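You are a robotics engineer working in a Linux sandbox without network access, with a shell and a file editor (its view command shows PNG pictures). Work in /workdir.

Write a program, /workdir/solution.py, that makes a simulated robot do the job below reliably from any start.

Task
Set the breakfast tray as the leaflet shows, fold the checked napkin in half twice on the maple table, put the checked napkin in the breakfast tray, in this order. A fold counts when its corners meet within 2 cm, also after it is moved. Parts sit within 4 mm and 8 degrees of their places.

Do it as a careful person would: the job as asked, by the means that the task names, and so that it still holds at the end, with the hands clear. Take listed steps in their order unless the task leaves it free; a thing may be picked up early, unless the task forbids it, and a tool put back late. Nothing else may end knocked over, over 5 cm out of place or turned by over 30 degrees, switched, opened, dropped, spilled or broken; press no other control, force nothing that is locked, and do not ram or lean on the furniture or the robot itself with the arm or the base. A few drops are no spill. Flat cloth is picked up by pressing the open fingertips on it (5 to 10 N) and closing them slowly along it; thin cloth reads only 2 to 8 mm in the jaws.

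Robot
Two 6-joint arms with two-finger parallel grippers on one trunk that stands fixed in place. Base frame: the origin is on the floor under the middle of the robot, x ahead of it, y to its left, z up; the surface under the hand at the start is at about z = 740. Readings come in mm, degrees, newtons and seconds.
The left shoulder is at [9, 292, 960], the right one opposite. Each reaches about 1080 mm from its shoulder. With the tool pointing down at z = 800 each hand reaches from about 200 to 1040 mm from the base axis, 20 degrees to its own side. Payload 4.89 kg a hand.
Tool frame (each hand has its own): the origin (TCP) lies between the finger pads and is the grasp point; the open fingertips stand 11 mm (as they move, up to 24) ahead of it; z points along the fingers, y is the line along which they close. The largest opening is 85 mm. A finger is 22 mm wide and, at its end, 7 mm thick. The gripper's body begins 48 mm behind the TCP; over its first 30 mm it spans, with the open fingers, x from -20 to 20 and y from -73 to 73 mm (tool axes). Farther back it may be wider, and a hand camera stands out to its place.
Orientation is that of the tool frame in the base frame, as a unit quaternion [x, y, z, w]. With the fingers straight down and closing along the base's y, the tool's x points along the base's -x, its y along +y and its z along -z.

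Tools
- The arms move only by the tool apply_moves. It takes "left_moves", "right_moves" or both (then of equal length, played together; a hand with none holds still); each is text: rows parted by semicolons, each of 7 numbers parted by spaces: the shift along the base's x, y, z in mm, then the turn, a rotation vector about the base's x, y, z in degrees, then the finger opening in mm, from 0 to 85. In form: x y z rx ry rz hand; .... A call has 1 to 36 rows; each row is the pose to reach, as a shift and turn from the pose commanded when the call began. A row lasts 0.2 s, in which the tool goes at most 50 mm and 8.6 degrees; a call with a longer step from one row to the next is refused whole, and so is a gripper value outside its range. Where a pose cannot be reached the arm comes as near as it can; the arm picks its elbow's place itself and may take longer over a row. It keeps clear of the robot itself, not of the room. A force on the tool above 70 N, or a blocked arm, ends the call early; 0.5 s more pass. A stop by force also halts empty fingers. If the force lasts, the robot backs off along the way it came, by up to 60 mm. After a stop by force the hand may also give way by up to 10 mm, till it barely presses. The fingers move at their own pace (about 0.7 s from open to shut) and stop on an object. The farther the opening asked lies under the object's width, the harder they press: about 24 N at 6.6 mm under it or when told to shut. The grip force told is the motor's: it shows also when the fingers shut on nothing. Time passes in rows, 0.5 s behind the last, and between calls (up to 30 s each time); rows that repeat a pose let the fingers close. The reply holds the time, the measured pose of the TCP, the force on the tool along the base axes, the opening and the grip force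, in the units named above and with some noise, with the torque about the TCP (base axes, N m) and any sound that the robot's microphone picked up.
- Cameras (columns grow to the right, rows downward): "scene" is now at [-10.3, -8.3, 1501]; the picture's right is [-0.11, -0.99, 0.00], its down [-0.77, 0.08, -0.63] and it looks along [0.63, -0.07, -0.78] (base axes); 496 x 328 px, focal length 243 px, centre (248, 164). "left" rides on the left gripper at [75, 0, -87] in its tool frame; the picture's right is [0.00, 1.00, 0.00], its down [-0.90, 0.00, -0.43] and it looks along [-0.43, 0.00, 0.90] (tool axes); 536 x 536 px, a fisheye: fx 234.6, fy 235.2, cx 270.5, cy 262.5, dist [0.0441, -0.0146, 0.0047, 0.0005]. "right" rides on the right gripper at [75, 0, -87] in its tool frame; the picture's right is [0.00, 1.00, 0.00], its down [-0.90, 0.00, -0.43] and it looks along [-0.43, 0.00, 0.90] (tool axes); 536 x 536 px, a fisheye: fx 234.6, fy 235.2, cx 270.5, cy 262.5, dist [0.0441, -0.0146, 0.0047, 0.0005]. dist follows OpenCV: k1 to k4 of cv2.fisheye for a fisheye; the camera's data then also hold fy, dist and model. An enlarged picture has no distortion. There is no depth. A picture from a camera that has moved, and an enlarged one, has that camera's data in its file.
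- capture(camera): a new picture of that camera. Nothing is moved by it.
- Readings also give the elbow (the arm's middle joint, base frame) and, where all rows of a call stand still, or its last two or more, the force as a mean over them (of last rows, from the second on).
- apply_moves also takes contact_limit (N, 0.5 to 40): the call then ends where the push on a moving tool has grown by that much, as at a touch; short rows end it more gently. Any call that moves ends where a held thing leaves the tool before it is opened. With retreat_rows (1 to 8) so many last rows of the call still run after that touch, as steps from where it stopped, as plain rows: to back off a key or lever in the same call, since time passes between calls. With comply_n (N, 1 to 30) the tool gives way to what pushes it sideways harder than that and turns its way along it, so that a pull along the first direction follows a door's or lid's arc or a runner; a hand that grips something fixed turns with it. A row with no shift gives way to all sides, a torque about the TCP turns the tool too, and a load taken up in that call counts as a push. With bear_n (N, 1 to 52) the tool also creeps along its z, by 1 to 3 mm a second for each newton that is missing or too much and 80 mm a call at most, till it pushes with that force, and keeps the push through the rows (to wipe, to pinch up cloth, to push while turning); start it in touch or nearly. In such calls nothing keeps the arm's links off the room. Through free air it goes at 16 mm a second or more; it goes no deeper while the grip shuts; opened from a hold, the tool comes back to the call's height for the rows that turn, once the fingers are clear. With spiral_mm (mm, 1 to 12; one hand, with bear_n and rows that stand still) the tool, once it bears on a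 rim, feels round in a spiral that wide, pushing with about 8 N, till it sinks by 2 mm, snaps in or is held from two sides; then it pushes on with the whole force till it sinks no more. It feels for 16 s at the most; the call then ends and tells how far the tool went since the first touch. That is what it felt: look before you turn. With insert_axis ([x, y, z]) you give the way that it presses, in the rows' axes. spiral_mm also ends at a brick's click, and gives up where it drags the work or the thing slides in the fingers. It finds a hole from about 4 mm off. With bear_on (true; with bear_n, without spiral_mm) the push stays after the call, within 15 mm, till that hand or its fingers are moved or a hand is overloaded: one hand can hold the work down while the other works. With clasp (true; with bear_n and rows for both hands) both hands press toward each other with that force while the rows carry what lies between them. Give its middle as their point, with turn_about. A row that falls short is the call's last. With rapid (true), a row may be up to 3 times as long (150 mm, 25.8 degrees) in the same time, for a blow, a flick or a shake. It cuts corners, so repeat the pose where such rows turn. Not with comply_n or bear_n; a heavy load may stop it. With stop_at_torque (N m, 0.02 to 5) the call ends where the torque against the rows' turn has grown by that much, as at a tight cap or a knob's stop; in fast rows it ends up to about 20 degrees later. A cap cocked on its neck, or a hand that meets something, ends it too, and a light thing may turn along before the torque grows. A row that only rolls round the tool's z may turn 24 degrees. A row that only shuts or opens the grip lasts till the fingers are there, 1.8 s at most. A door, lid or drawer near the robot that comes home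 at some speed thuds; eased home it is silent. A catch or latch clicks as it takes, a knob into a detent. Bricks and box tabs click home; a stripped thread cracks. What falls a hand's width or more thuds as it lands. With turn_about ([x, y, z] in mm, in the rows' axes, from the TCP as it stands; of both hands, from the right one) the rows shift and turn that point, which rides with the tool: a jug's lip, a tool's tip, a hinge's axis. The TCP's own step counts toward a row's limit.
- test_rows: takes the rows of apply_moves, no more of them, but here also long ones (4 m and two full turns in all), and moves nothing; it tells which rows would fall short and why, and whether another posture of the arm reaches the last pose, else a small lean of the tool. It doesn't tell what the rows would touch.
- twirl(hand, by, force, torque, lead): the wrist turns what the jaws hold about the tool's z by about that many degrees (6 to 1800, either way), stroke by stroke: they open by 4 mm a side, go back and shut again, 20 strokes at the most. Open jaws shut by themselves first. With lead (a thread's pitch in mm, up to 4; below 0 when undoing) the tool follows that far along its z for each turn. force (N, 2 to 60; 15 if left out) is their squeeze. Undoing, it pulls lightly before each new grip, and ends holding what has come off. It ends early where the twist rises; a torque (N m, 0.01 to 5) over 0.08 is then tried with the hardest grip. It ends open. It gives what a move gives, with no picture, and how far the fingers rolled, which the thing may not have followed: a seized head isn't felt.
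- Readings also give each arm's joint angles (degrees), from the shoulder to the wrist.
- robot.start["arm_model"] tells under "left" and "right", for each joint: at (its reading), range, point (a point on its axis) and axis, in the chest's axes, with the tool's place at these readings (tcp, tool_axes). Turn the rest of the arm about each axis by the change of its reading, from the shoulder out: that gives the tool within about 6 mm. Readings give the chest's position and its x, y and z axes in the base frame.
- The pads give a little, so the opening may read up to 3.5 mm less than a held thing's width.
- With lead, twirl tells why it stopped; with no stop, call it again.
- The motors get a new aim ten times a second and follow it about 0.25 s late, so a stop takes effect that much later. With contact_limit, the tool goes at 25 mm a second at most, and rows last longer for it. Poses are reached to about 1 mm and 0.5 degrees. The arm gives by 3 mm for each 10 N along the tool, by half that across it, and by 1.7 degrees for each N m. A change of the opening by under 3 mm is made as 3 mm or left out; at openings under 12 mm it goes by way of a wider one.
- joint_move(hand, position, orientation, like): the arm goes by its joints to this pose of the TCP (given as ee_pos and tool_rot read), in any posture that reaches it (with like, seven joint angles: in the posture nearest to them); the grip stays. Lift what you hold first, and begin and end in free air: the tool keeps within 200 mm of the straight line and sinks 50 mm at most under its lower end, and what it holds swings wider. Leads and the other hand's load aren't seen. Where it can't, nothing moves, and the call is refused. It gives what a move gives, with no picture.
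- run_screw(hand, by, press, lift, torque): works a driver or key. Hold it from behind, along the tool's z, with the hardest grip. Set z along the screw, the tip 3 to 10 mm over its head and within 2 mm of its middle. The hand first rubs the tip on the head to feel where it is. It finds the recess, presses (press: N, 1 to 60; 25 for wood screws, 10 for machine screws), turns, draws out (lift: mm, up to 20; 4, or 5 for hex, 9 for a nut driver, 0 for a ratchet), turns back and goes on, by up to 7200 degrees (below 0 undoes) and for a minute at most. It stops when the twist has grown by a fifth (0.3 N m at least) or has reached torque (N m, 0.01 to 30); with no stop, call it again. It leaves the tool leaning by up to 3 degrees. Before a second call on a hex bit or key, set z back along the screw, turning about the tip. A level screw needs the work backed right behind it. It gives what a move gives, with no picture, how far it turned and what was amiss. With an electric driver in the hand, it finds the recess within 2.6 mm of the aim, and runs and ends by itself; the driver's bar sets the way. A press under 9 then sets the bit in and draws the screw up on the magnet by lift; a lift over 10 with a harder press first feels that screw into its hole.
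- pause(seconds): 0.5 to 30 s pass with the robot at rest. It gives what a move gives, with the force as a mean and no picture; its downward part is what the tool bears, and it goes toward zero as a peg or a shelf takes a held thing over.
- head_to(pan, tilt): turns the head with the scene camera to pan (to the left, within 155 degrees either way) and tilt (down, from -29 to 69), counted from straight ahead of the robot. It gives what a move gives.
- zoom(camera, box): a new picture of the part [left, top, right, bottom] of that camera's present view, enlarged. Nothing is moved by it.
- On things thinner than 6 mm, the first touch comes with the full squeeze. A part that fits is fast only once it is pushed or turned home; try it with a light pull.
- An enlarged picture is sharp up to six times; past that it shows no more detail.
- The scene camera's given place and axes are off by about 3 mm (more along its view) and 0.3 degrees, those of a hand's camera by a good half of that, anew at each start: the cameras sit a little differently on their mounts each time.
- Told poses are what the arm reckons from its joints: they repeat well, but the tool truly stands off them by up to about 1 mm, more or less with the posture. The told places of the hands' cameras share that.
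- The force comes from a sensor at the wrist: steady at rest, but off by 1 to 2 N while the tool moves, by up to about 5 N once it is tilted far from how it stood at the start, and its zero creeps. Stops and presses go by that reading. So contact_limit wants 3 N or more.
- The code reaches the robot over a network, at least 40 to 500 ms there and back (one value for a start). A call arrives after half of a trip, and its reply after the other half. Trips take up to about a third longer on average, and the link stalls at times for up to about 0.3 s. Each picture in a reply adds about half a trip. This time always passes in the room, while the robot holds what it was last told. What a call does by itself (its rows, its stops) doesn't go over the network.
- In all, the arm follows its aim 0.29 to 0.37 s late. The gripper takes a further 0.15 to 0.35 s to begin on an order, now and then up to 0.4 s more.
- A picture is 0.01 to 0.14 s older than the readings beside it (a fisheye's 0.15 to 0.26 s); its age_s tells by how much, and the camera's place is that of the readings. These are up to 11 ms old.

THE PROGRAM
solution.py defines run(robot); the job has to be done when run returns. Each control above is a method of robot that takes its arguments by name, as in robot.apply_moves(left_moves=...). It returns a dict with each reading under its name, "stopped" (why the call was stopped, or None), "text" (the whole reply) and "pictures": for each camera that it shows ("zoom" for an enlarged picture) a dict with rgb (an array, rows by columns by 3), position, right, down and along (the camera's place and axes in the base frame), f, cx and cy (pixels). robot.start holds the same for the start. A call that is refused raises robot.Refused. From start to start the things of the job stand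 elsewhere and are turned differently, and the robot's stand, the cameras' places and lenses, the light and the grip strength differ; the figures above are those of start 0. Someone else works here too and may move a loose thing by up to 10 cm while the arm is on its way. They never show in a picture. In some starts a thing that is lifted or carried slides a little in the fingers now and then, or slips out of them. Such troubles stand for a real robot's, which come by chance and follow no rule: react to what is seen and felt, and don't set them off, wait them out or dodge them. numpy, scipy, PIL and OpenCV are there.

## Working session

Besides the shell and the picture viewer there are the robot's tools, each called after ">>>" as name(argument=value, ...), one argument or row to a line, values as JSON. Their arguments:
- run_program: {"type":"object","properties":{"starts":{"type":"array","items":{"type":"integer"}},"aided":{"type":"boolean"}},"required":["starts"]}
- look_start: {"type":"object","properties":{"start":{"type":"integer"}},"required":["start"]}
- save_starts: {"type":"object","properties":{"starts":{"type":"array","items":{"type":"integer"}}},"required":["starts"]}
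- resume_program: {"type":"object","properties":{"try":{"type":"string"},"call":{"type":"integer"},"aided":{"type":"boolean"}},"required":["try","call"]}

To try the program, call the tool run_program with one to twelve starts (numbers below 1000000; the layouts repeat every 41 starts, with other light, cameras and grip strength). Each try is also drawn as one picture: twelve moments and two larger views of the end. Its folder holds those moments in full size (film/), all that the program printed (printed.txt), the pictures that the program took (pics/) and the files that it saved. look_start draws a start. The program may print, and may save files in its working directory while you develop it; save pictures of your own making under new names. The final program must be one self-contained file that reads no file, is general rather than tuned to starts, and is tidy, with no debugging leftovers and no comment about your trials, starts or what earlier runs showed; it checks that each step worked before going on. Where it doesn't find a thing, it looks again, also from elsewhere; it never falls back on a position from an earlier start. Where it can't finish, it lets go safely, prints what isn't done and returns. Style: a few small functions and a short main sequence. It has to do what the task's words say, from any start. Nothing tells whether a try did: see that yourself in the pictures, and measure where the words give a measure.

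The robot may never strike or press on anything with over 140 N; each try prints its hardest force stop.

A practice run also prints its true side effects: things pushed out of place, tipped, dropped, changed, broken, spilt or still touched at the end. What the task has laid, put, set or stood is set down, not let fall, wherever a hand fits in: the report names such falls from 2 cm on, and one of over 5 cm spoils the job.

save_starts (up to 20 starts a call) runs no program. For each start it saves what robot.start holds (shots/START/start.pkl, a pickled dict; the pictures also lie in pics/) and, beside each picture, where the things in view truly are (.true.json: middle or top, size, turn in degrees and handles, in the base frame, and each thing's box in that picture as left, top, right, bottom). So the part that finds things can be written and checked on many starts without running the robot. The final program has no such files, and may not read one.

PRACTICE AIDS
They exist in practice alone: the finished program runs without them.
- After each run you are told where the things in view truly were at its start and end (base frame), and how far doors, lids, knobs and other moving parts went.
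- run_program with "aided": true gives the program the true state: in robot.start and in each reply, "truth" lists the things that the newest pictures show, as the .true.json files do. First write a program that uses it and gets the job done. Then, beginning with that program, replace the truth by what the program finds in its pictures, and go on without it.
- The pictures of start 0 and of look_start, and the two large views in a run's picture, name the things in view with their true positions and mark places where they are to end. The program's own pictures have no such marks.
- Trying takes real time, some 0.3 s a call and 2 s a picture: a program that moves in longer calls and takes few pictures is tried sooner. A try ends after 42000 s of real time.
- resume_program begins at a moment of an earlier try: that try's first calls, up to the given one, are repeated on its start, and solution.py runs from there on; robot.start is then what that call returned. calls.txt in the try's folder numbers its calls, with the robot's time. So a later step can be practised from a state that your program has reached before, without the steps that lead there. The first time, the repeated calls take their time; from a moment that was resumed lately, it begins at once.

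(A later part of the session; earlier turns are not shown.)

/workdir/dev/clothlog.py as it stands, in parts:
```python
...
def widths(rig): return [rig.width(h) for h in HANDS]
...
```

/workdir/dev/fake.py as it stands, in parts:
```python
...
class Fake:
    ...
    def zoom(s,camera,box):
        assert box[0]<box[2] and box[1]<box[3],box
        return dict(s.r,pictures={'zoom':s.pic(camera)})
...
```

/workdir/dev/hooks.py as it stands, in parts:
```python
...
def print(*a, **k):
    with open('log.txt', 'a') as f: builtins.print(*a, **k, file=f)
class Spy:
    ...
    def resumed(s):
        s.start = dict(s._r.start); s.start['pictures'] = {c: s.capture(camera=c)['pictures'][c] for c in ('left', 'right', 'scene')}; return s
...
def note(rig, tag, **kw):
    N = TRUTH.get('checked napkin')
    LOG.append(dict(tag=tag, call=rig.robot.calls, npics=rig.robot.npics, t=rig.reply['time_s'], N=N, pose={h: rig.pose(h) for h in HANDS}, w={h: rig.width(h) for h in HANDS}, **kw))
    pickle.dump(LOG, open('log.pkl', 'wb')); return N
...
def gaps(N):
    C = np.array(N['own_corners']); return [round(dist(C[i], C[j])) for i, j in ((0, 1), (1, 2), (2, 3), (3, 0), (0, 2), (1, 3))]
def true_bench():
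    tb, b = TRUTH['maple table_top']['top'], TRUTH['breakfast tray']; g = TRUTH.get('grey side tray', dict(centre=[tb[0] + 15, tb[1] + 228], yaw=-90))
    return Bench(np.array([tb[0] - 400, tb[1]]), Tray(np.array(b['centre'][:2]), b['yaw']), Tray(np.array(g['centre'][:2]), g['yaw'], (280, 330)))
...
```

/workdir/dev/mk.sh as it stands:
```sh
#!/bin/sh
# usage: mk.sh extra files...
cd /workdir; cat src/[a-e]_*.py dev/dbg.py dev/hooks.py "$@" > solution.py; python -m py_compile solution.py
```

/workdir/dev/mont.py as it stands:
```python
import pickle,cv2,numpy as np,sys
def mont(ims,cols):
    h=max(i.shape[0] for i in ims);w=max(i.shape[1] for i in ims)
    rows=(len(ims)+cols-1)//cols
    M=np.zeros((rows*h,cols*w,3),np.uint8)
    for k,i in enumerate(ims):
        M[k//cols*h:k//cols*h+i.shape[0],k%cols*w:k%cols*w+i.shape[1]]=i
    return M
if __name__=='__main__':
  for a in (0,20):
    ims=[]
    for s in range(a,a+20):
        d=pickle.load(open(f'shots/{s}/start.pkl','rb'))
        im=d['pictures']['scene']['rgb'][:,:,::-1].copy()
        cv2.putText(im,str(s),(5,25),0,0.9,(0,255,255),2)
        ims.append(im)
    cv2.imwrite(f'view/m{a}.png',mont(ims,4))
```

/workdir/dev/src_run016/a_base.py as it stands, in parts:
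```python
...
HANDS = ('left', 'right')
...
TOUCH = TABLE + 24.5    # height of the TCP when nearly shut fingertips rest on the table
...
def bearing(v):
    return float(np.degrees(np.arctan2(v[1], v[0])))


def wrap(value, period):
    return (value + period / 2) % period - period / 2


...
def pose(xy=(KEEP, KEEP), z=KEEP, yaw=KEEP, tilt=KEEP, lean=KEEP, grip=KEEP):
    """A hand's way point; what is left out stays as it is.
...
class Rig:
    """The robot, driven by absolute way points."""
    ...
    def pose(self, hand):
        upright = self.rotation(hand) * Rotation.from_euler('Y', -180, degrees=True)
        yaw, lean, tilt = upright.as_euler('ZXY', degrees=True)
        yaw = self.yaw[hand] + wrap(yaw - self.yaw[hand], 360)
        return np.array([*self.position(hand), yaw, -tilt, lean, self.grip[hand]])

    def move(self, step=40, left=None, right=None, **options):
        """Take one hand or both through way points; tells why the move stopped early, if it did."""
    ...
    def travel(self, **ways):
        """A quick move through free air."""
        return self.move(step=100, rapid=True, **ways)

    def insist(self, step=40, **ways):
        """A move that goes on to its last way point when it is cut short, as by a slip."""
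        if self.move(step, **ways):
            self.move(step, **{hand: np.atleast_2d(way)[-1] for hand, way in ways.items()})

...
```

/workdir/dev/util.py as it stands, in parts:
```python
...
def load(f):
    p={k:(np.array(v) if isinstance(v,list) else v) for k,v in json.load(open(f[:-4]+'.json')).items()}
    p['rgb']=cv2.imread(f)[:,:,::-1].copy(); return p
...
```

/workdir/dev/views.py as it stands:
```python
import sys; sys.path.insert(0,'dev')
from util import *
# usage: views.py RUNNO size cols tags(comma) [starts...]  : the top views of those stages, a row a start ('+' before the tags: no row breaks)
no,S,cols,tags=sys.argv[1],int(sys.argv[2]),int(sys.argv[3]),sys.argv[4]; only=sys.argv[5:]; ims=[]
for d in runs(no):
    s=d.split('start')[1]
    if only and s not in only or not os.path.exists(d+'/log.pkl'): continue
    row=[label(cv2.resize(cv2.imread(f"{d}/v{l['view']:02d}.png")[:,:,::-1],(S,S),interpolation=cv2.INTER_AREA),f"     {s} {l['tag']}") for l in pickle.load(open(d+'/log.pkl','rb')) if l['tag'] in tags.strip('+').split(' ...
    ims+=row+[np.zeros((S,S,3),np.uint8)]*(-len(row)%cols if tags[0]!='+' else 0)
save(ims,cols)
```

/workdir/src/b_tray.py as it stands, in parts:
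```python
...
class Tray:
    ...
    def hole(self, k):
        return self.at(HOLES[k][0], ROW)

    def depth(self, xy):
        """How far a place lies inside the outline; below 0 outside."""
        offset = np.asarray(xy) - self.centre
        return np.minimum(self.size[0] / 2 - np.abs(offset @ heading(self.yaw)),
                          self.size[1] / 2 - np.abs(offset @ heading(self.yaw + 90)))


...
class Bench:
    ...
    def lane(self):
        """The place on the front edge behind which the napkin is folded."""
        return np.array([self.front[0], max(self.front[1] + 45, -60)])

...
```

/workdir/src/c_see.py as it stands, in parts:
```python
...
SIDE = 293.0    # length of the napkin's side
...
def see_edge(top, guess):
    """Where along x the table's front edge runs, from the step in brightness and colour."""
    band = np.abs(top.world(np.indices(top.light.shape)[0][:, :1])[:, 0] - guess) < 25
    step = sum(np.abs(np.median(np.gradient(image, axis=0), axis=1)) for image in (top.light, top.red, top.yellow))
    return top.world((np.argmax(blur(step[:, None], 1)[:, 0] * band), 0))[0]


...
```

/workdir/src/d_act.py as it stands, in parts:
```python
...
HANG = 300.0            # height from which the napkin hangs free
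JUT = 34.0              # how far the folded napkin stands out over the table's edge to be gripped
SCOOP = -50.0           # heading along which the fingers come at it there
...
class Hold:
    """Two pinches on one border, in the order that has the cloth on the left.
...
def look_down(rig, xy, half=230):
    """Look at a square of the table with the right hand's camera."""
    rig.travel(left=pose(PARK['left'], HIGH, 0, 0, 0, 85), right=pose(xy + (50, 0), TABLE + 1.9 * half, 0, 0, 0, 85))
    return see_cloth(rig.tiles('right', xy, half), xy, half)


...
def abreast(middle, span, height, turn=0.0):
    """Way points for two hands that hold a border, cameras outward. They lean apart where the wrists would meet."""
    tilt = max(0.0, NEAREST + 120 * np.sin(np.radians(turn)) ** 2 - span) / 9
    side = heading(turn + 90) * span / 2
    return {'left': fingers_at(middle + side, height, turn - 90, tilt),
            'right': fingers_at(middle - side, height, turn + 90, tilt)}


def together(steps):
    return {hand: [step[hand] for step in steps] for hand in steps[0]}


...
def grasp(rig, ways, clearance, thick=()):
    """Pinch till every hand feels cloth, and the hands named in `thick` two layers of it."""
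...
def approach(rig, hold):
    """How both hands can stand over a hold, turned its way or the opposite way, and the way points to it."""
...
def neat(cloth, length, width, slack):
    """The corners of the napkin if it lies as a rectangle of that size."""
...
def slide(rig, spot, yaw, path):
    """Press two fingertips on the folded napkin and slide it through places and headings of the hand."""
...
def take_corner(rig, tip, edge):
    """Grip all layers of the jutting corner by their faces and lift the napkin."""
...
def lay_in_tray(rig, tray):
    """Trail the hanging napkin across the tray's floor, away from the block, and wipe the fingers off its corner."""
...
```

```bash
cd /workdir; cat src/b_tray.py; cat dev/util.py; ls shots/0 shots/0/pics; python - <<'E'
import json; print(json.dumps(json.load(open('shots/0/pics/000_scene.true.json')))[:2500])
E
```

```text
# ---------------------------------------------------------------- seeing the table, the trays and the parts

FLOOR = TABLE + 4.5     # floor of either tray
BLOCK = TABLE + 17      # top of the block with the holes
HOLES = ((-88.3, 21), (-22.5, 21), (37.9, 16), (93.4, 16))    # place along the row, radius
ROW = 120.9             # distance of the row from the tray's middle
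EGG_RADII = (21.1, 24.7, 31.3)      # across, to the blunt end, to the point
EGG_SEAT = 25.0         # height of an egg's foot above that of its cup


@dataclass
class Tray:
    centre: np.ndarray
    yaw: float
    size: tuple = (250, 330)

    def at(self, along, across):
        return self.centre + along * heading(self.yaw) + across * heading(self.yaw + 90)

    @property
    def middle(self):
        """The middle of the free floor beside the block."""
        return self.at(0, -39)

    def hole(self, k):
        return self.at(HOLES[k][0], ROW)

    def depth(self, xy):
        """How far a place lies inside the outline; below 0 outside."""
        offset = np.asarray(xy) - self.centre
        return np.minimum(self.size[0] / 2 - np.abs(offset @ heading(self.yaw)),
                          self.size[1] / 2 - np.abs(offset @ heading(self.yaw + 90)))


@dataclass
class Bench:
    front: np.ndarray   # middle of the table's front edge
    tray: Tray
    side: Tray

    @property
    def lane(self):
        """The place on the front edge behind which the napkin is folded."""
        return np.array([self.front[0], max(self.front[1] + 45, -60)])

    def free(self, xy, closing):
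        """Whether both fingertips of a pinch come down on the table or on a tray's floor, clear of the rest."""
        tips = xy + np.outer((-24, 24), closing)
        depths = [tray.depth(tips) for tray in (self.tray, self.side)]
        return (tips[:, 0].min() > self.front[0] + 5 and all(d.max() < -16 or d.min() > 26 for d in depths)
                and min(dist(xy, self.tray.hole(k)) for k in range(4)) > 100)


@dataclass
class Kind:
    """A round part. It is gripped `waist` above its foot, `ahead` in front of the TCP."""
    name: str
    profile: tuple      # heights and radii of what shows
    width: float
    waist: float
    ahead: float
    clear: float        # least score of a sighting

    @property
    def height(self):
        return self.profile[-1][0]


CUP = Kind('egg cup', ((0, 19.5), (21, 19.5), (22, 22), (43.5, 24.5)), 49, 43, 0, 0.4)
EGG = Kind('egg', ((18, 20), (24, 21), (34, 20), (42, 17.3), (49, 12.8), (54, 6.3), (55.5, 1)), 41, 24.2, 15, 0.14)
SALT = Kind('salt shaker', ((0, 14.5), (56.5, 14.5)), 30, 44, 0, 0.06)
PEPPER = Kind('pepper shaker', SALT.profile, 30, 44, 0, 0.06)


def cells(top, radius):
    steps = np.arange(-int(radius / top.scale), int(radius / top.scale) + 1) * top.scale
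    return np.dstack(np.meshgrid(steps, steps, indexing='ij'))


def contrast(image, depth, band):
    """How much higher an image is just inside a shape than just outside; `depth` is 0 on its outline."""
    weight = depth * np.exp(-(depth / band) ** 2 / 2)
    weight /= np.where(weight > 0, weight[weight > 0].sum(), -weight[weight < 0].sum())
    return cv2.filter2D(np.asarray(image, np.float32), -1, weight.astype(np.float32))


def peaks(top, score, centre, radius, least):
    """The places near a centre where a score has a high point above `least`, the highest first."""
    high = np.argwhere((score == ndimage.maximum_filter(score, int(25 / top.scale))) & (score > least) & top.seen)
    found = []
    for cell in sorted(high, key=lambda cell: -score[tuple(cell)]):
        if dist(top.world(cell), centre[:2]) < radius:
            patch = cv2.getRectSubPix(np.asarray(score, np.float32), (5, 5), tuple(map(float, cell[::-1])))
            patch = cv2.resize(patch, (25, 25), interpolation=cv2.INTER_CUBIC)
            found.append(top.world(cell + (np.array(np.unravel_index(patch.argmax(), patch.shape)) - 12) / 5))
    return found


def see_rectangle(top, image, size, least):
    grid = cells(top, np.hypot(*size) / 2 + 30)

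    def fit(yaw):
        depth = np.minimum(size[0] / 2 - np.abs(grid @ heading(yaw)), size[1] / 2 - np.abs(grid @ heading(yaw + 90)))
        score = contrast(image * top.seen, depth, 9)
        return score.max(), yaw, np.unravel_index(score.argmax(), score.shape)

    rough = max(map(fit, range(0, 180, 4)))[1]
    score, yaw, cell = max(map(fit, np.arange(rough - 3, rough + 3.1, 0.5)))
    return Tray(top.world(cell), yaw) if score > least else None


def hole_score(top, k, band):
    return contrast(-top.light, HOLES[k][1] - np.linalg.norm(cells(top, 35), axis=-1), band)


def see_tray(top, known=None):
    """The breakfast tray: darker and redder than the table, with the holes at one end."""
    tray = see_rectangle(top, np.clip((top.red - 0.2 * top.light) * 6, 0, 1) * (top.yellow > -0.15), (250, 330), 0.25)
    if tray is None:
        return None
    ways = tray, Tray(tray.centre, tray.yaw - 180)
    if known:
        return min(ways, key=lambda way: abs(wrap(way.yaw - known.yaw, 360)))
    return max(ways, key=lambda way: sum(top.at(hole_score(top, k, 5), way.hole(k)) for k in range(4)))


def see_side_tray(top):
    grey = (top.yellow < -0.25) & (np.abs(top.red + 0.25) < 0.15) & (top.light < -0.2)
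    return see_rectangle(top, grey, (280, 330), 0.35)


def see_front(top):
    """The middle of the table's front edge."""
    wood = (top.seen & (np.abs(top.red) < 0.2) & (np.abs(top.yellow) < 0.2) & (top.light > -0.8))
    wood = largest(morph(wood, cv2.MORPH_OPEN, 15 / top.scale))
    columns = wood.sum(0) * top.scale > 150
    front = np.median(wood.argmax(0)[columns])
    rows = wood[int(front + 200 / top.scale):int(front + 750 / top.scale)]
    return top.world((front - 0.5, np.median(rows.argmax(1)))) + (0, 640)


def silhouette(top, profile, foot):
    heights = np.linspace(profile[0][0], profile[-1][0], 20)
    sizes = (top.eye[2] - top.z) / (top.eye[2] - foot[2] - heights)
    grid = cells(top, 75)
    return np.max([radius * size - np.linalg.norm(grid - (foot[:2] - top.eye[:2]) * (size - 1), axis=-1)
                   for radius, size in zip(np.interp(heights, *np.transpose(profile)), sizes)], 0)


def dot_rings(top):
    """Responds to the six holes in a shaker's cap."""
    level = np.log(blur(top.rgb[..., 1], 0.4 / top.scale) + 8)
    disc = cv2.getStructuringElement(cv2.MORPH_ELLIPSE, (2 * int(2.5 / top.scale) + 1,) * 2)
    dots = blur(cv2.morphologyEx(level, cv2.MORPH_BLACKHAT, disc), 0.5 / top.scale)

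    def ring(first):
        shifts = (5.5 / top.scale * heading(a) for a in range(first, first + 360, 60))
        return [cv2.warpAffine(dots, np.array([[1, 0, b], [0, 1, a]]), dots.shape[::-1]) for a, b in shifts]

    return np.max([np.min(ring(a), 0) - np.mean(ring(a + 30), 0) for a in range(0, 60, 10)], 0)


def is_white(picture, xy, foot):
    """Tells the salt from the pepper by the side that faces the camera."""
    facing = bearing(picture['position'][:2] - xy)
    side = [(*(xy + 15 * heading(facing + a)), foot + z) for a in (-25, 0, 25) for z in (18, 25, 32)]
    cap = [(*(xy + 10 * heading(a)), foot + SALT.height) for a in range(0, 360, 45)]
    levels = [ndimage.map_coordinates(picture['rgb'][..., 2], project(picture, p).T[::-1], order=0) for p in (side, cap)]
    return np.median(levels[0]) > 0.7 * np.median(levels[1])


def see_parts(picture, kind, foot, radius, scale=0.5):
    """The feet of the upright parts of a kind within `radius` of `foot`."""
    shaker = kind in (SALT, PEPPER)
    top = Top([picture], foot, radius + 55, foot[2] + (kind.height if shaker else kind.waist), scale)
    if shaker:
        score = dot_rings(top)
    else:
        tint = -top.red - top.yellow if kind is CUP else top.red
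        score = contrast(tint, silhouette(top, kind.profile, foot), 3 * scale)
    score = np.where(morph(top.seen, cv2.MORPH_ERODE, 30 / scale), score, 0)
    return [np.array([*xy, foot[2]]) for xy in peaks(top, score, foot, radius, kind.clear)
            if not shaker or is_white(picture, xy, foot[2]) == (kind is SALT)]


def see_hole(picture, k, xy):
    top = Top([picture], xy, 45, BLOCK, 0.4)
    return next(iter(peaks(top, hole_score(top, k, 0.8), xy, 14, 0.25)), None)


def egg_outline(eye, centre, axis):
    """Points of an egg's outline as a camera sees it, and the outward directions there."""
    view = unit(centre - eye)
    side, turn = unit(np.cross(view, (0, 0, 1))), np.linspace(0, 2 * np.pi, 72, endpoint=False)[:, None]
    normal = np.cos(turn) * side + np.sin(turn) * np.cross(side, view) - view * 23 / dist(centre, eye)
    across, rise = EGG_RADII[0], normal @ axis
    length = np.where(rise > 0, EGG_RADII[2], EGG_RADII[1])
    point = across ** 2 * normal + ((length ** 2 - across ** 2) * rise)[:, None] * axis
    return centre + point / np.sqrt((point * normal).sum(1))[:, None], normal
import json,glob,cv2,numpy as np,pickle,re,sys,os
sys.path.insert(0,os.path.dirname(__file__))
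from mont import mont
def load(f):
    p={k:(np.array(v) if isinstance(v,list) else v) for k,v in json.load(open(f[:-4]+'.json')).items()}
    p['rgb']=cv2.imread(f)[:,:,::-1].copy(); return p
def runs(no): return sorted(glob.glob(f'runs/{no}_*'),key=lambda d:int(re.findall(r'\d+',d)[-1]))
def pics(d): return [f for f in sorted(glob.glob(d+'/pics/*.png')) if '/000_' not in f]
def label(im,t): cv2.putText(im,str(t),(3,14),0,0.5,(255,255,0),1); return im
def save(ims,cols,name='a'): cv2.imwrite(f'view/{name}.png',mont(ims,cols)[:,:,::-1])
def logged(d):
    """log entries of a run with the picture that was taken last before each"""
    LL=pickle.load(open(d+'/log.pkl','rb')); P=pics(d); shift=len(P)-max(x['npics'] for x in LL)
    for l in LL: l['file']=P[l['npics']+shift-1] if l['npics'] else None; l['start']=int(d.split('start')[1])
    return LL
def calibrated(l):
    from scipy.spatial.transform import Rotation
    p=load(l['file'])
    if p['position'][2]<1400 and 'offset' in l:
        q=l['pose']['right']; p['position']=p['position']+Rotation.from_euler('ZXY',[q[3],q[5],180-q[4]],degrees=True).apply(l['offset'])
    return p
shots/0:
pics
start.pkl

shots/0/pics:
000_left.json
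000_left.png
000_left.true.json
000_right.json
000_right.png
000_right.true.json
000_scene.json
000_scene.png
000_scene.true.json
{"time_s": 0.0, "things": [{"name": "breakfast tray", "centre": [704.0, -436.0, 751.0], "size": [250.0, 330.0, 22.0], "yaw": -14.0, "tilt": 0, "foot_top_z": [740.0, 762.0], "box": [287, 115, 371, 165]}, {"name": "egg cup", "centre": [717.0, 141.0, 766.0], "size": [49.0, 49.0, 44.0], "yaw": -87.0, "tilt": 0, "foot_top_z": [744.0, 788.0], "box": [184, 136, 197, 151]}, {"name": "boiled egg", "centre": [826.0, 148.0, 772.0], "size": [42.0, 40.0, 56.0], "yaw": -87.0, "tilt": 3, "foot_top_z": [743.0, 801.0], "box": [185, 120, 195, 131]}, {"name": "egg cup", "centre": [720.0, 61.0, 766.0], "size": [49.0, 49.0, 44.0], "yaw": -87.0, "tilt": 0, "foot_top_z": [744.0, 788.0], "box": [204, 134, 216, 149]}, {"name": "boiled egg", "centre": [830.0, 68.0, 772.0], "size": [42.0, 40.0, 56.0], "yaw": -87.0, "tilt": 3, "foot_top_z": [743.0, 801.0], "box": [204, 118, 213, 129]}, {"name": "small salt shaker", "centre": [635.0, 58.0, 772.0], "size": [30.0, 30.0, 57.0], "yaw": -87.0, "tilt": 0, "foot_top_z": [744.0, 801.0], "box": [207, 149, 216, 163]}, {"name": "small pepper shaker", "centre": [632.0, 137.0, 772.0], "size": [30.0, 30.0, 57.0], "yaw": -87.0, "tilt": 0, "foot_top_z": [744.0, 801.0], "box": [186, 151, 196, 166]}, {"name": "checked napkin", "centre": [800.0, -199.0, 763.0], "corners": [[756.0, -267.0, 741.0], [856.0, -261.0, 741.0], [850.0, -143.0, 749.0], [730.0, -129.0, 750.0]], "top_z": 806.0, "own_corners": [[850.0, -143.0, 749.0], [838.0, -255.0, 741.0], [856.0, -261.0, 741.0], [728.0, -199.0, 741.0]], "lies_open": 0.2, "box": [252, 113, 285, 140]}, {"name": "maple table", "top": [722.0, -90.0, 740.0], "size": [1280.0, 780.0], "yaw": -90.0}, {"name":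 "breakfast tray", "top": [694.0, -474.0, 745.0], "size": [236.0, 238.0], "yaw": -14.0}, {"name": "grey side tray", "centre": [737.0, 142.0, 749.0], "size": [280.0, 330.0, 18.0], "yaw": -87.0, "tilt": 0, "foot_top_z": [740.0, 758.0], "box": [155, 115, 228, 179]}]}
```

```bash
cd /workdir; cat > dev/t_free.py <<'E'
import sys,json,glob,numpy as np
exec(open('src/a_base.py').read()); exec(open('src/b_tray.py').read())
rows=[]
for s in range(40):
    T={}
    for f in glob.glob(f'shots/{s}/pics/*.true.json'):
        for t in json.load(open(f))['things']: T[t['name']+('_top' if 'top' in t else '')]=t
    if 'breakfast tray' not in T or 'maple table_top' not in T: print(s,'missing'); continue
    tb=T['maple table_top']['top']; b=T['breakfast tray']; tr=Tray(np.array(b['centre'][:2]),b['yaw']); e=tb[0]-400
    trays=[tr]+([Tray(np.array(T['grey side tray']['centre'][:2]),T['grey side tray']['yaw'],(280,330))] if 'grey side tray' in T else [])
    def free(y):
        xs=np.arange(0,800,2); P=np.stack([e+xs,np.full(len(xs),y)],1); hit=np.max([t.depth(P) for t in trays],0)>0
        return xs[hit][0] if hit.any() else 800
    hl=min([(tr.hole(k)[0]-e,tr.hole(k)[1]) for k in range(4)])
    rows.append((tb[1],s,e,[int(free(y)) for y in range(-400,250,50)],np.round(hl)))
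print(list(range(-400,250,50)))
for r in sorted(rows,key=lambda r:r[0]): print(*r)
E
python dev/t_free.py; grep "check v5" runs/017_start21/log.txt runs/017_start3/log.txt | cut -c1-80; grep "check v6" runs/017_start9/log.txt runs/017_start0/log.txt| cut -c1-80; cat dev/e11.py
```

```text
[-400, -350, -300, -250, -200, -150, -100, -50, 0, 50, 100, 150, 200]
-190.0 7 372.0 [338, 800, 800, 800, 800, 800, 800, 262, 260, 260, 260, 258, 800] [ 245. -659.]
-190.0 8 322.0 [800, 800, 800, 800, 800, 800, 800, 800, 800, 800, 800, 800, 800] [ 211. -691.]
-190.0 11 372.0 [800, 800, 800, 800, 800, 800, 244, 244, 246, 248, 250, 252, 800] [ 312. -724.]
-190.0 15 372.0 [328, 362, 800, 800, 800, 800, 256, 256, 254, 252, 250, 248, 800] [ 381. -384.]
-140.0 12 322.0 [330, 350, 800, 800, 800, 800, 800, 800, 242, 242, 244, 244, 244] [ 368. -401.]
-140.0 13 372.0 [800, 800, 800, 800, 800, 800, 800, 800, 250, 252, 252, 254, 256] [ 429. -675.]
-140.0 14 322.0 [238, 238, 800, 800, 800, 800, 800, 258, 256, 256, 254, 252, 250] [ 523. -552.]
-140.0 20 372.0 [800, 800, 800, 800, 800, 800, 800, 272, 272, 272, 272, 272, 272] [ 430. -479.]
-140.0 23 372.0 [258, 800, 800, 800, 800, 800, 800, 800, 800, 800, 800, 800, 800] [ 301. -566.]
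-140.0 25 322.0 [800, 800, 800, 800, 800, 800, 800, 800, 800, 800, 800, 800, 800] [ 335. -714.]
-140.0 29 322.0 [800, 800, 800, 800, 800, 800, 800, 416, 252, 252, 254, 254, 254] [ 405. -673.]
-140.0 33 322.0 [234, 240, 800, 800, 800, 800, 800, 800, 266, 266, 266, 266, 266] [ 500. -569.]
-140.0 35 322.0 [800, 800, 800, 800, 800, 800, 800, 800, 260, 260, 260, 260, 260] [ 472. -702.]
-140.0 37 322.0 [328, 340, 800, 800, 800, 800, 800, 800, 252, 250, 248, 246, 244] [ 364. -400.]
-90.0 0 322.0 [264, 276, 288, 300, 800, 800, 800, 800, 258, 256, 252, 250, 248] [ 326. -297.]
-90.0 4 322.0 [800, 800, 800, 800, 800, 800, 800, 800, 800, 800, 800, 800, 800] [ 420. -639.]
-90.0 9 322.0 [250, 254, 800, 800, 800, 800, 800, 800, 800, 252, 252, 252, 252] [ 525. -561.]
-90.0 16 322.0 [276, 280, 286, 800, 800, 800, 800, 800, 394, 248, 254, 258, 262] [ 320. -321.]
-90.0 17 322.0 [240, 218, 312, 406, 800, 800, 800, 800, 266, 262, 258, 254, 252] [ 266. -374.]
-90.0 18 322.0 [268, 298, 326, 800, 800, 800, 800, 800, 250, 248, 246, 242, 240] [ 342. -345.]
-90.0 19 322.0 [176, 228, 290, 352, 800, 800, 800, 800, 270, 264, 256, 250, 242] [ 375. -598.]
-90.0 21 322.0 [206, 210, 214, 800, 800, 800, 800, 800, 272, 272, 272, 272, 272] [ 481. -518.]
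-90.0 22 322.0 [272, 298, 326, 800, 800, 800, 800, 800, 272, 272, 272, 272, 272] [ 363. -307.]
-90.0 24 322.0 [202, 210, 216, 800, 800, 800, 800, 800, 800, 242, 242, 244, 244] [ 475. -508.]
-90.0 27 322.0 [214, 286, 356, 428, 800, 800, 800, 800, 800, 242, 244, 246, 250] [ 416. -302.]
-90.0 28 372.0 [214, 292, 368, 800, 800, 800, 800, 800, 252, 252, 250, 248, 246] [ 261. -422.]
-90.0 30 372.0 [242, 240, 236, 800, 800, 800, 800, 800, 800, 268, 264, 262, 260] [ 285. -569.]
-90.0 31 322.0 [202, 198, 274, 352, 800, 800, 800, 800, 262, 262, 260, 258, 256] [ 360. -585.]
-90.0 32 322.0 [238, 242, 800, 800, 800, 800, 800, 800, 800, 258, 258, 256, 256] [ 510. -554.]
-90.0 34 322.0 [800, 800, 800, 800, 800, 800, 800, 800, 272, 272, 272, 272, 272] [ 348. -634.]
-90.0 36 372.0 [280, 292, 304, 314, 800, 800, 800, 800, 256, 252, 248, 246, 242] [ 282. -530.]
-90.0 39 322.0 [200, 284, 460, 800, 800, 800, 800, 800, 268, 268, 268, 268, 268] [ 477. -333.]
-40.0 2 322.0 [352, 800, 800, 800, 800, 800, 800, 800, 800, 258, 258, 256, 256] [ 359. -586.]
-40.0 3 322.0 [372, 376, 800, 800, 800, 800, 800, 800, 800, 800, 254, 250, 248] [ 644. -588.]
-40.0 26 322.0 [210, 216, 222, 800, 800, 800, 800, 800, 800, 256, 252, 248, 244] [ 480. -535.]
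-40.0 38 322.0 [450, 800, 800, 800, 800, 800, 800, 800, 800, 252, 254, 254, 256] [ 399. -441.]
10.0 1 322.0 [232, 198, 164, 212, 286, 360, 800, 800, 800, 800, 256, 254, 252] [ 413. -158.]
10.0 5 322.0 [276, 158, 178, 198, 218, 238, 800, 800, 800, 800, 800, 246, 248] [ 433. -430.]
10.0 6 322.0 [382, 392, 400, 800, 800, 800, 800, 800, 800, 800, 266, 266, 268] [ 406. -517.]
10.0 10 322.0 [266, 176, 188, 216, 244, 272, 800, 800, 800, 800, 340, 250, 252] [ 428. -454.]
runs/017_start21/log.txt:check v5 call 59 t 88 real 823 open 0.47 top 19 [2, 290
runs/017_start3/log.txt:check v5 call 59 t 104 real 911 open 0.48 top 18 [2, 283
runs/017_start9/log.txt:check v6 call 78 t 145 real 1256 open 0.52 top 13 [3, 28
runs/017_start0/log.txt:check v6 call 77 t 114 real 1112 open 0.52 top 15 [290, 
def corners(rig, xy):
    rig.zoom('scene', xy, 130); return np.array(TRUTH['checked napkin']['own_corners'])
def slide(rig, spot, yaw, end, turn=0.0, gape=70, force=4):
    ways = {'right': fingers_at(spot, 0, yaw)}
    rig.travel(**raised(ways, 90, gape)); rig.move(**raised(ways, 14)); rig.move(contact_limit=3, **raised(ways, -16))
    n = int(max(dist(spot, end) / 10, abs(turn) / 6)) + 1
    rig.move(bear_n=force, right=[pose(spot)] * 2 + [pose(spot + (end - spot) * (k + 1) / n, yaw=yaw + turn * (k + 1) / n) for k in range(n)])
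    rig.move(step=30, right=pose(z=TOUCH + 60))
def ahead(opening): return float(np.interp(opening, (0, 41, 60, 85), (24.5, 23.5, 20.5, 11)))
def scoop_way(xy, height, a, phi, gape):
    """the inner edge of the lower fingertip at xy, height"""
    way = pose(xy, TABLE + height, a + 90, 0, -phi, gape); R = attitude(way); y = R.apply([0, 1, 0]); y *= np.sign(y[2])
    way[:3] += y * gape / 2 - R.apply([0, 0, ahead(gape)]); return way
def run(robot):
    rig = Rig(Spy(robot).resumed()); bench = true_bench(); lane = bench.lane; edge = bench.front[0]
    cloth = report(rig, 'fold2', lane + (120, 0), 130); C, _ = cloth.box(); centre = np.mean([c.tip for c in C], 0)
    slide(rig, centre, 45, centre + (0, -60), -90 - wrap(bearing(C[0].first), 90), 80)
    cloth = report(rig, 'turned', centre + (0, -60), 130); C, _ = cloth.box(); c = max(C, key=lambda c: c.tip @ (-1, 1))
    spot = c.tip + 60 * c.second + 73 * c.first; skew = wrap(bearing(c.second), 360)
    slide(rig, spot, bearing(c.second), np.array([edge - 30 + 60, -190 - 73]), -skew)
    cloth = report(rig, 'slid', np.array([edge + 45, -263]), 130); N = np.array(TRUTH['checked napkin']['own_corners']); print(' rel', (N - [edge, 0, 740]).round().tolist(), end='')
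    tip = N[:, :2].mean(0); a = -48; spot = tip + heading(a) * (edge - 12 - tip[0]) / heading(a)[0]
    for phi in (60, 55, 50):
        steps = [scoop_way(spot, 110, a, 0, 75), scoop_way(spot - 20 * heading(a), 50, a, phi, 75), scoop_way(spot - 42 * heading(a), 10, a, phi, 75), scoop_way(spot - 42 * heading(a), -30, a, phi, 75), scoop_way(spot, -36, a, phi, 75)]
        if rig.reaches(right=steps): break
    print(' phi', phi, end=''); rig.travel(right=steps[:2]); rig.move(step=25, right=steps[2:])
    rig.zoom('right', spot, 60, 745); note(rig, 'tips'); rig.zoom('scene', spot, 90); note(rig, 'tips')
    rig.move(right=[scoop_way(spot, h, a, phi, g) for h, g in zip(np.linspace(-36, 6, 7), (75, 68, 61, 54, 47, 40, 33))] + [scoop_way(spot, 6, a, phi, g) for g in (22, 11, 0)])
    rig.zoom('right', spot, 60, 745); note(rig, 'tips'); print(' gripped', rig.width('right'), gaps(TRUTH['checked napkin']), (np.array(TRUTH['checked napkin']['own_corners']) - [*spot, 740]).round().tolist(), end='')
    rig.insist(step=25, right=[scoop_way(spot + 25 * heading(a), 70, a, phi * 0.7, 0), fingers_at(spot + 110 * heading(a), 200, a + 90), pose(z=TOUCH + 300)])
    print(' lifted', rig.width('right'), end=''); rig.zoom('scene', rig.position('right')[:2], 130, 940); note(rig, 'tips')
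    tray = bench.tray; centre = tray.at(0, -39); L = 207 - 27
    trailing = min((unit(tray.at(u, 1) - tray.at(0, 0)) for u in (-1, 1)), key=lambda v: abs(wrap(bearing(v) + 90 - bearing(centre - ARM_BASE['right']), 180)))
    yaw = easy_yaw('right', centre, bearing(trailing) + 90); end = centre - (104 - 24) * trailing; start = end + 1.15 * L * trailing
    rig.insist(step=30, right=[fingers_at(start, 300, yaw), fingers_at(start, L + 20, yaw), pose(), pose()]); rig.zoom('scene', start, 130, 840); note(rig, 'tips')
    rig.insist(step=20, right=[fingers_at(start, L + 8, yaw), fingers_at(end + 0.3 * L * trailing, 5 + 0.25 * L, yaw), fingers_at(end, 5 + 9, yaw)])
    snap_tips(rig, 'right', 'tips'); print(' down', rig.width('right'), gaps(TRUTH['checked napkin']), end='')
    rig.move(right=pose(grip=16)); rig.move(step=12, right=[fingers_at(end - 25 * trailing, 14, yaw), fingers_at(end - 38 * trailing, 32, yaw)]); rig.move(right=pose(z=TOUCH + 90))
    report(rig, 'moved', centre, 150)
```

```bash
cd /workdir
cat > dev/e13.py <<'E'
def truth(rig, tag, xy, z=760):
    rig.zoom('scene', xy, 120, z); N = note(rig, tag); C = np.array(N['own_corners'])
    print(f'\n {tag} t {rig.reply["time_s"]:.0f} w', widths(rig), 'gaps', gaps(N), (C - [*C.mean(0)[:2], 740]).round().astype(int).tolist(), 'at', C.mean(0)[:2].round(), end='')
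def middle_fold(rig, lane, corners):
    centre = np.mean([c.tip for c in corners], 0); inward = max((c.first for c in corners), key=lambda v: v[0])
    half = max((c.tip - centre) @ inward for c in corners)
    hold = Hold((centre - (half - 19) * inward, centre + (half - 14) * inward), (inward, inward), 0, 0)
    turn, steps = approach(rig, hold); span = hold.span; middle = np.mean(hold.places, 0); print(f' span {span:.0f} turn {turn:.0f}', end='')
    rig.travel(**together(steps[:-1]))
    if not grasp(rig, steps[-1], 10, ['left']): return
    truth(rig, 'pinched', middle)
    end = np.array([lane[0] - 20, -183.0])
    rig.insist(step=25, **together([abreast(middle, span, 150, turn)]))
    truth(rig, 'lifted', middle, 830)
    rig.insist(**together([abreast(middle + k * (end - middle), span, 170, turn * (1 - k)) for k in np.linspace(0, 1, 5)]))
    truth(rig, 'hanging', end, 830)
    rig.insist(step=20, **together([abreast(end + (x, 0), span, z) for x, z in ((0, 85), (110, 75), (150, 35), (165, 10))]))
    truth(rig, 'down', end + (100, 0))
    rig.move(**{h: pose(grip=24) for h in HANDS})
    rig.move(step=10, **together([abreast(end + (x, 0), span, z) for x, z in ((195, 10), (205, 30))]))
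    rig.move(**{h: pose(z=TOUCH + 90) for h in HANDS})
def run(robot):
    rig = Rig(Spy(robot).resumed()); bench = true_bench(); lane = bench.lane
    corners = neat(look_down(rig, lane + (115, 0), 190), SIDE, SIDE / 2, 9)
    middle_fold(rig, lane, corners)
    corners = neat(look_down(rig, np.array([lane[0] + 95, -183.0]), 135), SIDE / 2, SIDE / 2, 20)
    if not corners: return
    centre = np.mean([c.tip for c in corners], 0); goal = np.array([lane[0] + 73 - JUT, -183.0])
    slide(rig, centre, wrap(bearing(corners[0].first), 90), [(goal, 0)])
    cloth = look_down(rig, goal, 135); corners = neat(cloth, SIDE / 2, SIDE / 2, 30)
    tip, edge = max((c.tip for c in corners), key=lambda xy: xy @ (-1, 1)), see_edge(cloth.top, lane[0]); print(' tip', tip.round(), 'edge', edge, lane[0], end='')
    tip[0] = edge - JUT
    if take_corner(rig, tip, edge):
        lay_in_tray(rig, bench.tray); look_down(rig, bench.tray.middle, 150)
E
sed -i 's/^JUT = 34.0 /JUT = 30.0 /' src/d_act.py; dev/mk.sh dev/clothlog.py dev/e13.py; cat dev/fake.py | head -70; sed -n 55,62p runs/017_start21/calls.txt | cut -c1-150
```

```text
"""kinematic stand-in to catch typos: python dev/fake.py START"""
import sys,pickle,json,os,numpy as np,importlib.util,tempfile
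from scipy.spatial.transform import Rotation as Rot
sys.path.insert(0,'/workdir/dev'); from kin import Arm
class Fake:
    class Refused(Exception): pass
    def __init__(s,n):
        s.start=pickle.load(open(f'/workdir/shots/{n}/start.pkl','rb')); s.r=dict(s.start); s.r["stopped"]=None; s.r["right_ft_force"]=[0,0,0]
        s.start['truth']=json.load(open(f'/workdir/shots/{n}/pics/000_scene.true.json'))['things']
        s.arm={h:Arm(s.start['arm_model'][h],np.array([0,0,960.])) for h in ('left','right')}; s.q={h:s.arm[h].q0.copy() for h in s.arm}
        s.mount={h:(np.array(s.r[h+'_ee_pos']),Rot.from_quat(s.r[h+'_tool_rot'])) for h in s.arm}; s.scene=None
    def apply_moves(s,**k):
        r=dict(s.r)
        for h in s.arm:
            if h+'_moves' not in k: continue
            T=np.array([[float(v) for v in row.split()] for row in k[h+'_moves'].split(';')]); assert len(T)<=36
            p0,R0=np.array(r[h+'_ee_pos']),Rot.from_quat(r[h+'_tool_rot']); p,R=p0,R0; m=3 if k.get('rapid') else 1
            for t in T:
                p1,R1=p0+t[:3],Rot.from_rotvec(t[3:6],degrees=True)*R0
                assert np.linalg.norm(p1-p)<=50*m and np.degrees((R1*R.inv()).magnitude())<=8.6*m and 0<=t[6]<=85,(t,k); p,R=p1,R1
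                q,ok=s.arm[h].ik(p,R.as_matrix(),s.q[h])
                if ok: s.q[h]=q
                if not ok or (q<s.arm[h].lim[:,0]).any() or (q>s.arm[h].lim[:,1]).any(): print('UNREACHABLE',h,p.round(),ok,np.degrees(q).round())
            if 'contact_limit' in k and p[0]>340: p[2]=max(p[2],765)
            r[h+'_ee_pos'],r[h+'_tool_rot'],r[h+'_gripper_width']=list(p),list(R.as_quat()),t[6]+4
        r['time_s']=round(r['time_s']+len(T)*.2+.7,1); s.r=r; return r
    def pause(s,seconds): return s.r
    def head_to(s,**k): return s.r
    def test_rows(s,**k): return dict(text='')
    def pic(s,camera):
        p=dict(s.start['pictures'][camera])
        if s.scene and camera!='scene': p=s.scene(s,camera)
        elif camera!='scene': p=dict(s.start['pictures']['scene'])
        return p
    def capture(s,camera): return dict(s.r,pictures={camera:s.start['pictures'][camera]})
    def zoom(s,camera,box):
        assert box[0]<box[2] and box[1]<box[3],box
        return dict(s.r,pictures={'zoom':s.pic(camera)})
def square(centre,yaw,size=(293,293),edge=332):
    """a drawn top view of a flat napkin"""
    n=1600; a=(np.arange(n)-n/2); X=700-a[:,None]+0*a; Y=-100-a[None,:]+0*a[:,None]; c,s_=np.cos(np.radians(yaw)),np.sin(np.radians(yaw))
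    u=(X-centre[0])*c+(Y-centre[1])*s_+size[0]/2; v=-(X-centre[0])*s_+(Y-centre[1])*c+size[1]/2
    k=((np.cos((u-4.4)*2*np.pi/33.5)>0)*1+(np.cos((v-4.4)*2*np.pi/33.5)>0))/2
    col=np.array([185,170,150.])*(1-k[...,None])+np.array([175,125,45.])*k[...,None]
    im=np.where(((u>0)&(u<size[0])&(v>0)&(v<size[1]))[...,None],col,np.array([180,142,100.]))+np.random.randn(n,n,3)*2
    return dict(rgb=im.clip(0,255).astype(np.uint8),position=np.array([700,-100,100742.]),right=np.array([0,-1.,0]),down=np.array([-1.,0,0]),along=np.array([0,0,-1.]),f=1e5,cx=n/2,cy=n/2)
if __name__=='__main__':
    spec=importlib.util.spec_from_file_location('sol','/workdir/solution.py'); m=importlib.util.module_from_spec(spec); spec.loader.exec_module(m)
    os.chdir(tempfile.mkdtemp()); f=Fake(int(sys.argv[1])); tb=[t for t in f.start['truth'] if t['name']=='maple table'][0]['top']
    N=[t for t in f.start['truth'] if 'napkin' in t['name']][0]; e=tb[0]-390; y=max(tb[1]+45,-60); flat=square((e+190,y),0); strip=square((e+120,y),0,(146,293)); strip2=square((e+190,y),0,(293,146)); quad=square((e+120,y),3,(146,146)); heap=square(N['centre'],30,(120,120))
    def scene(s,c):
        t=open('log.txt').read() if os.path.exists('log.txt') else ''; n=t.count('FOLD'); xy=np.array(s.r['right_ee_pos'][:2])
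        if 'trail' in t: m.TRUTH['checked napkin']=dict(m.TRUTH['checked napkin'],centre=[e+130,y,741])
        if n>=2: return quad if t.count('check')<2 else square((e-10+73-34,-230),0,(146,146)) if xy[0]<600 else square(xy-(50,0),20,(146,146))
        if n==1: return strip2 if 'check' in t else strip
        return heap if xy[0]>680 else flat
    f.scene=scene
    N['own_corners']=[[e+45,y-70,741]]*4
    m.see_edge=lambda top,g: g; m.Spy.keep=lambda s,r,k=m.Spy.keep: m.TRUTH or k(s,r); m.run(f)
    print(open('log.txt').read()[:3000])
55 86.4 s apply_moves
56 88.3 s apply_moves
57 88.4 s zoom
58 88.5 s zoom
59 88.7 s zoom
60 88.8 s zoom
61 89.2 s test_rows
62 89.3 s test_rows
```

>>> resume_program(
  try="017_start21",
  call=60,
  aided=true,
)

```text
start 21: the program ran to its end; ended at 160 s after 56 calls; force stops 0; side effects: none; picture: runs/018_start21/film.png
truly, at the start (base frame, mm): breakfast tray middle [691.0, -414.0, 751.0], turned -95.0 degrees; egg cup middle [737.0, 130.0, 766.0], turned -90.0 degrees; boiled egg middle [847.0, 131.0, 772.0], turned -90.0 degrees; egg cup middle [737.0, 50.0, 766.0], turned -90.0 degrees; boiled egg middle [847.0, 51.0, 772.0], turned -90.0 degrees; small salt shaker middle [652.0, 50.0, 772.0], turned -90.0 degrees; small pepper shaker middle [652.0, 130.0, 772.0], turned -90.0 degrees; checked napkin middle [774.0, -222.0, 764.0], its own corners [[820.0, -161.0, 746.0], [806.0, -273.0, 741.0], [820.0, -285.0, 741.0], [684.0, -177.0, 741.0]], 20% lying open; maple table top [722.0, -90.0, 740.0], turned -90.0 degrees; breakfast tray top [652.0, -411.0, 745.0], turned -95.0 degrees; grey side tray middle [757.0, 130.0, 749.0], turned -90.0 degrees
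truly, at the end (base frame, mm): breakfast tray middle [691.0, -414.0, 751.0], turned -95.0 degrees; egg cup middle [737.0, 130.0, 766.0], turned -90.0 degrees; boiled egg middle [847.0, 131.0, 772.0], turned -90.0 degrees; egg cup middle [737.0, 50.0, 766.0], turned -90.0 degrees; boiled egg middle [847.0, 51.0, 772.0], turned -90.0 degrees; small salt shaker middle [652.0, 50.0, 772.0], turned -90.0 degrees; small pepper shaker middle [652.0, 130.0, 772.0], turned -90.0 degrees; checked napkin middle [654.0, -402.0, 748.0], its own corners [[596.0, -331.0, 754.0], [575.0, -354.0, 758.0], [584.0, -342.0, 759.0], [589.0, -342.0, 754.0]], 27% lying open; maple table top [722.0, -90.0, 740.0], turned -90.0 degrees; breakfast tray top [652.0, -411.0, 745.0], turned -95.0 degrees; teal t-shirt middle [705.0, 450.0, 777.0], its own corners (two of the hem, then the upper outer ends) [[623.0, 440.0, 746.0], [693.0, 454.0, 745.0], [752.0, 352.0, 745.0], [647.0, 524.0, 745.0]], the middle of its top edge [794.0, 424.0, 746.0], 20% lying open; small white wash tub middle [707.0, 435.0, 782.0], turned -90.0 degrees; breakfast tray leaflet middle [1027.0, -170.0, 873.0], turned -90.0 degrees
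```

```bash
cd /workdir; cat runs/018_start21/log.txt | sed 's/, /,/g' | cut -c1-260; cat dev/tips.py; python dev/views.py 018 400 4 +check; cp view/a.png view/b.png; python dev/tips.py 018 360 5 pinched,lifted,hanging,down,hang
```

```text
check v0 call 8 t 90 real 1095 open 0.47 top 19 [2,290,6,287,291,286] box [292,140] stray 5 [[-2,-145,1],[0,-144,1],[2,146,1],[0,142,5]] span 107 turn 89 pinch [4.4,2.4]
 pinched t 102 w [4.4,2.4] gaps [9,264,9,252,259,257] [[-8,-126,1],[-1,-132,1],[5,132,1],[4,126,6]] at [359. -52.]
 lifted t 104 w [2.0,2.4] gaps [9,5,44,43,4,45] [[-5,-10,18],[1,-11,11],[-3,-10,14],[6,31,27]] at [360. -44.]
 hanging t 108 w [2.0,2.4] gaps [22,11,29,28,12,30] [[-4,10,45],[-8,-6,30],[-8,0,39],[20,-4,41]] at [ 304. -114.]
 down t 112 w [2.0,2.4] gaps [23,18,8,11,7,24] [[2,8,2],[-14,-9,2],[2,1,3],[10,-1,1]] at [ 342. -112.]
check v1 call 28 t 121 real 1470 open 0.28 top 16 [30,14,9,12,16,20] box [152,155] stray 8 [[9,11,1],[-12,-10,2],[-2,0,4],[6,-1,1]]
check v2 call 38 t 131 real 1559 open 0.27 top 17 [29,13,10,13,16,20] box [153,148] stray 7 [[7,11,-7],[-10,-10,-17],[-3,0,-12],[7,-1,-11]] tip [ 298. -103.] edge 321.0 322.0 [short: right : row 4 (row 4: the arm would meet the robot's body; short by 7.0 mm an
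check v3 call 56 t 160 real 1874 open 0.27 top 22 [31,15,7,13,17,19] box [150,156] stray 8 [[10,11,14],[-11,-12,18],[-2,0,19],[3,0,14]]
import sys; sys.path.insert(0,'dev')
from util import *
# usage: tips.py RUNNO size cols tags(comma) [starts...]
no,S,cols,tags=sys.argv[1],int(sys.argv[2]),int(sys.argv[3]),sys.argv[4]; only=sys.argv[5:]; ims=[]
for d in runs(no):
    s=d.split('start')[1]
    if only and s not in only or not os.path.exists(d+'/log.pkl'): continue
    row=[]
    for l in logged(d):
        if l['tag'] in tags.strip('+').split(','):
            im=cv2.imread(l['file'])[:,:,::-1].astype(float); im=(255*(im/255)**0.7).astype(np.uint8)
            row.append(label(cv2.resize(im,(S,S),interpolation=cv2.INTER_AREA),f"{s} {l['call']} {l['tag']} {l['w']['right']}"))
    ims+=row+[np.zeros((S,S,3),np.uint8)]*(-len(row)%cols if tags[0]!='+' else 0)
save(ims,cols)
```

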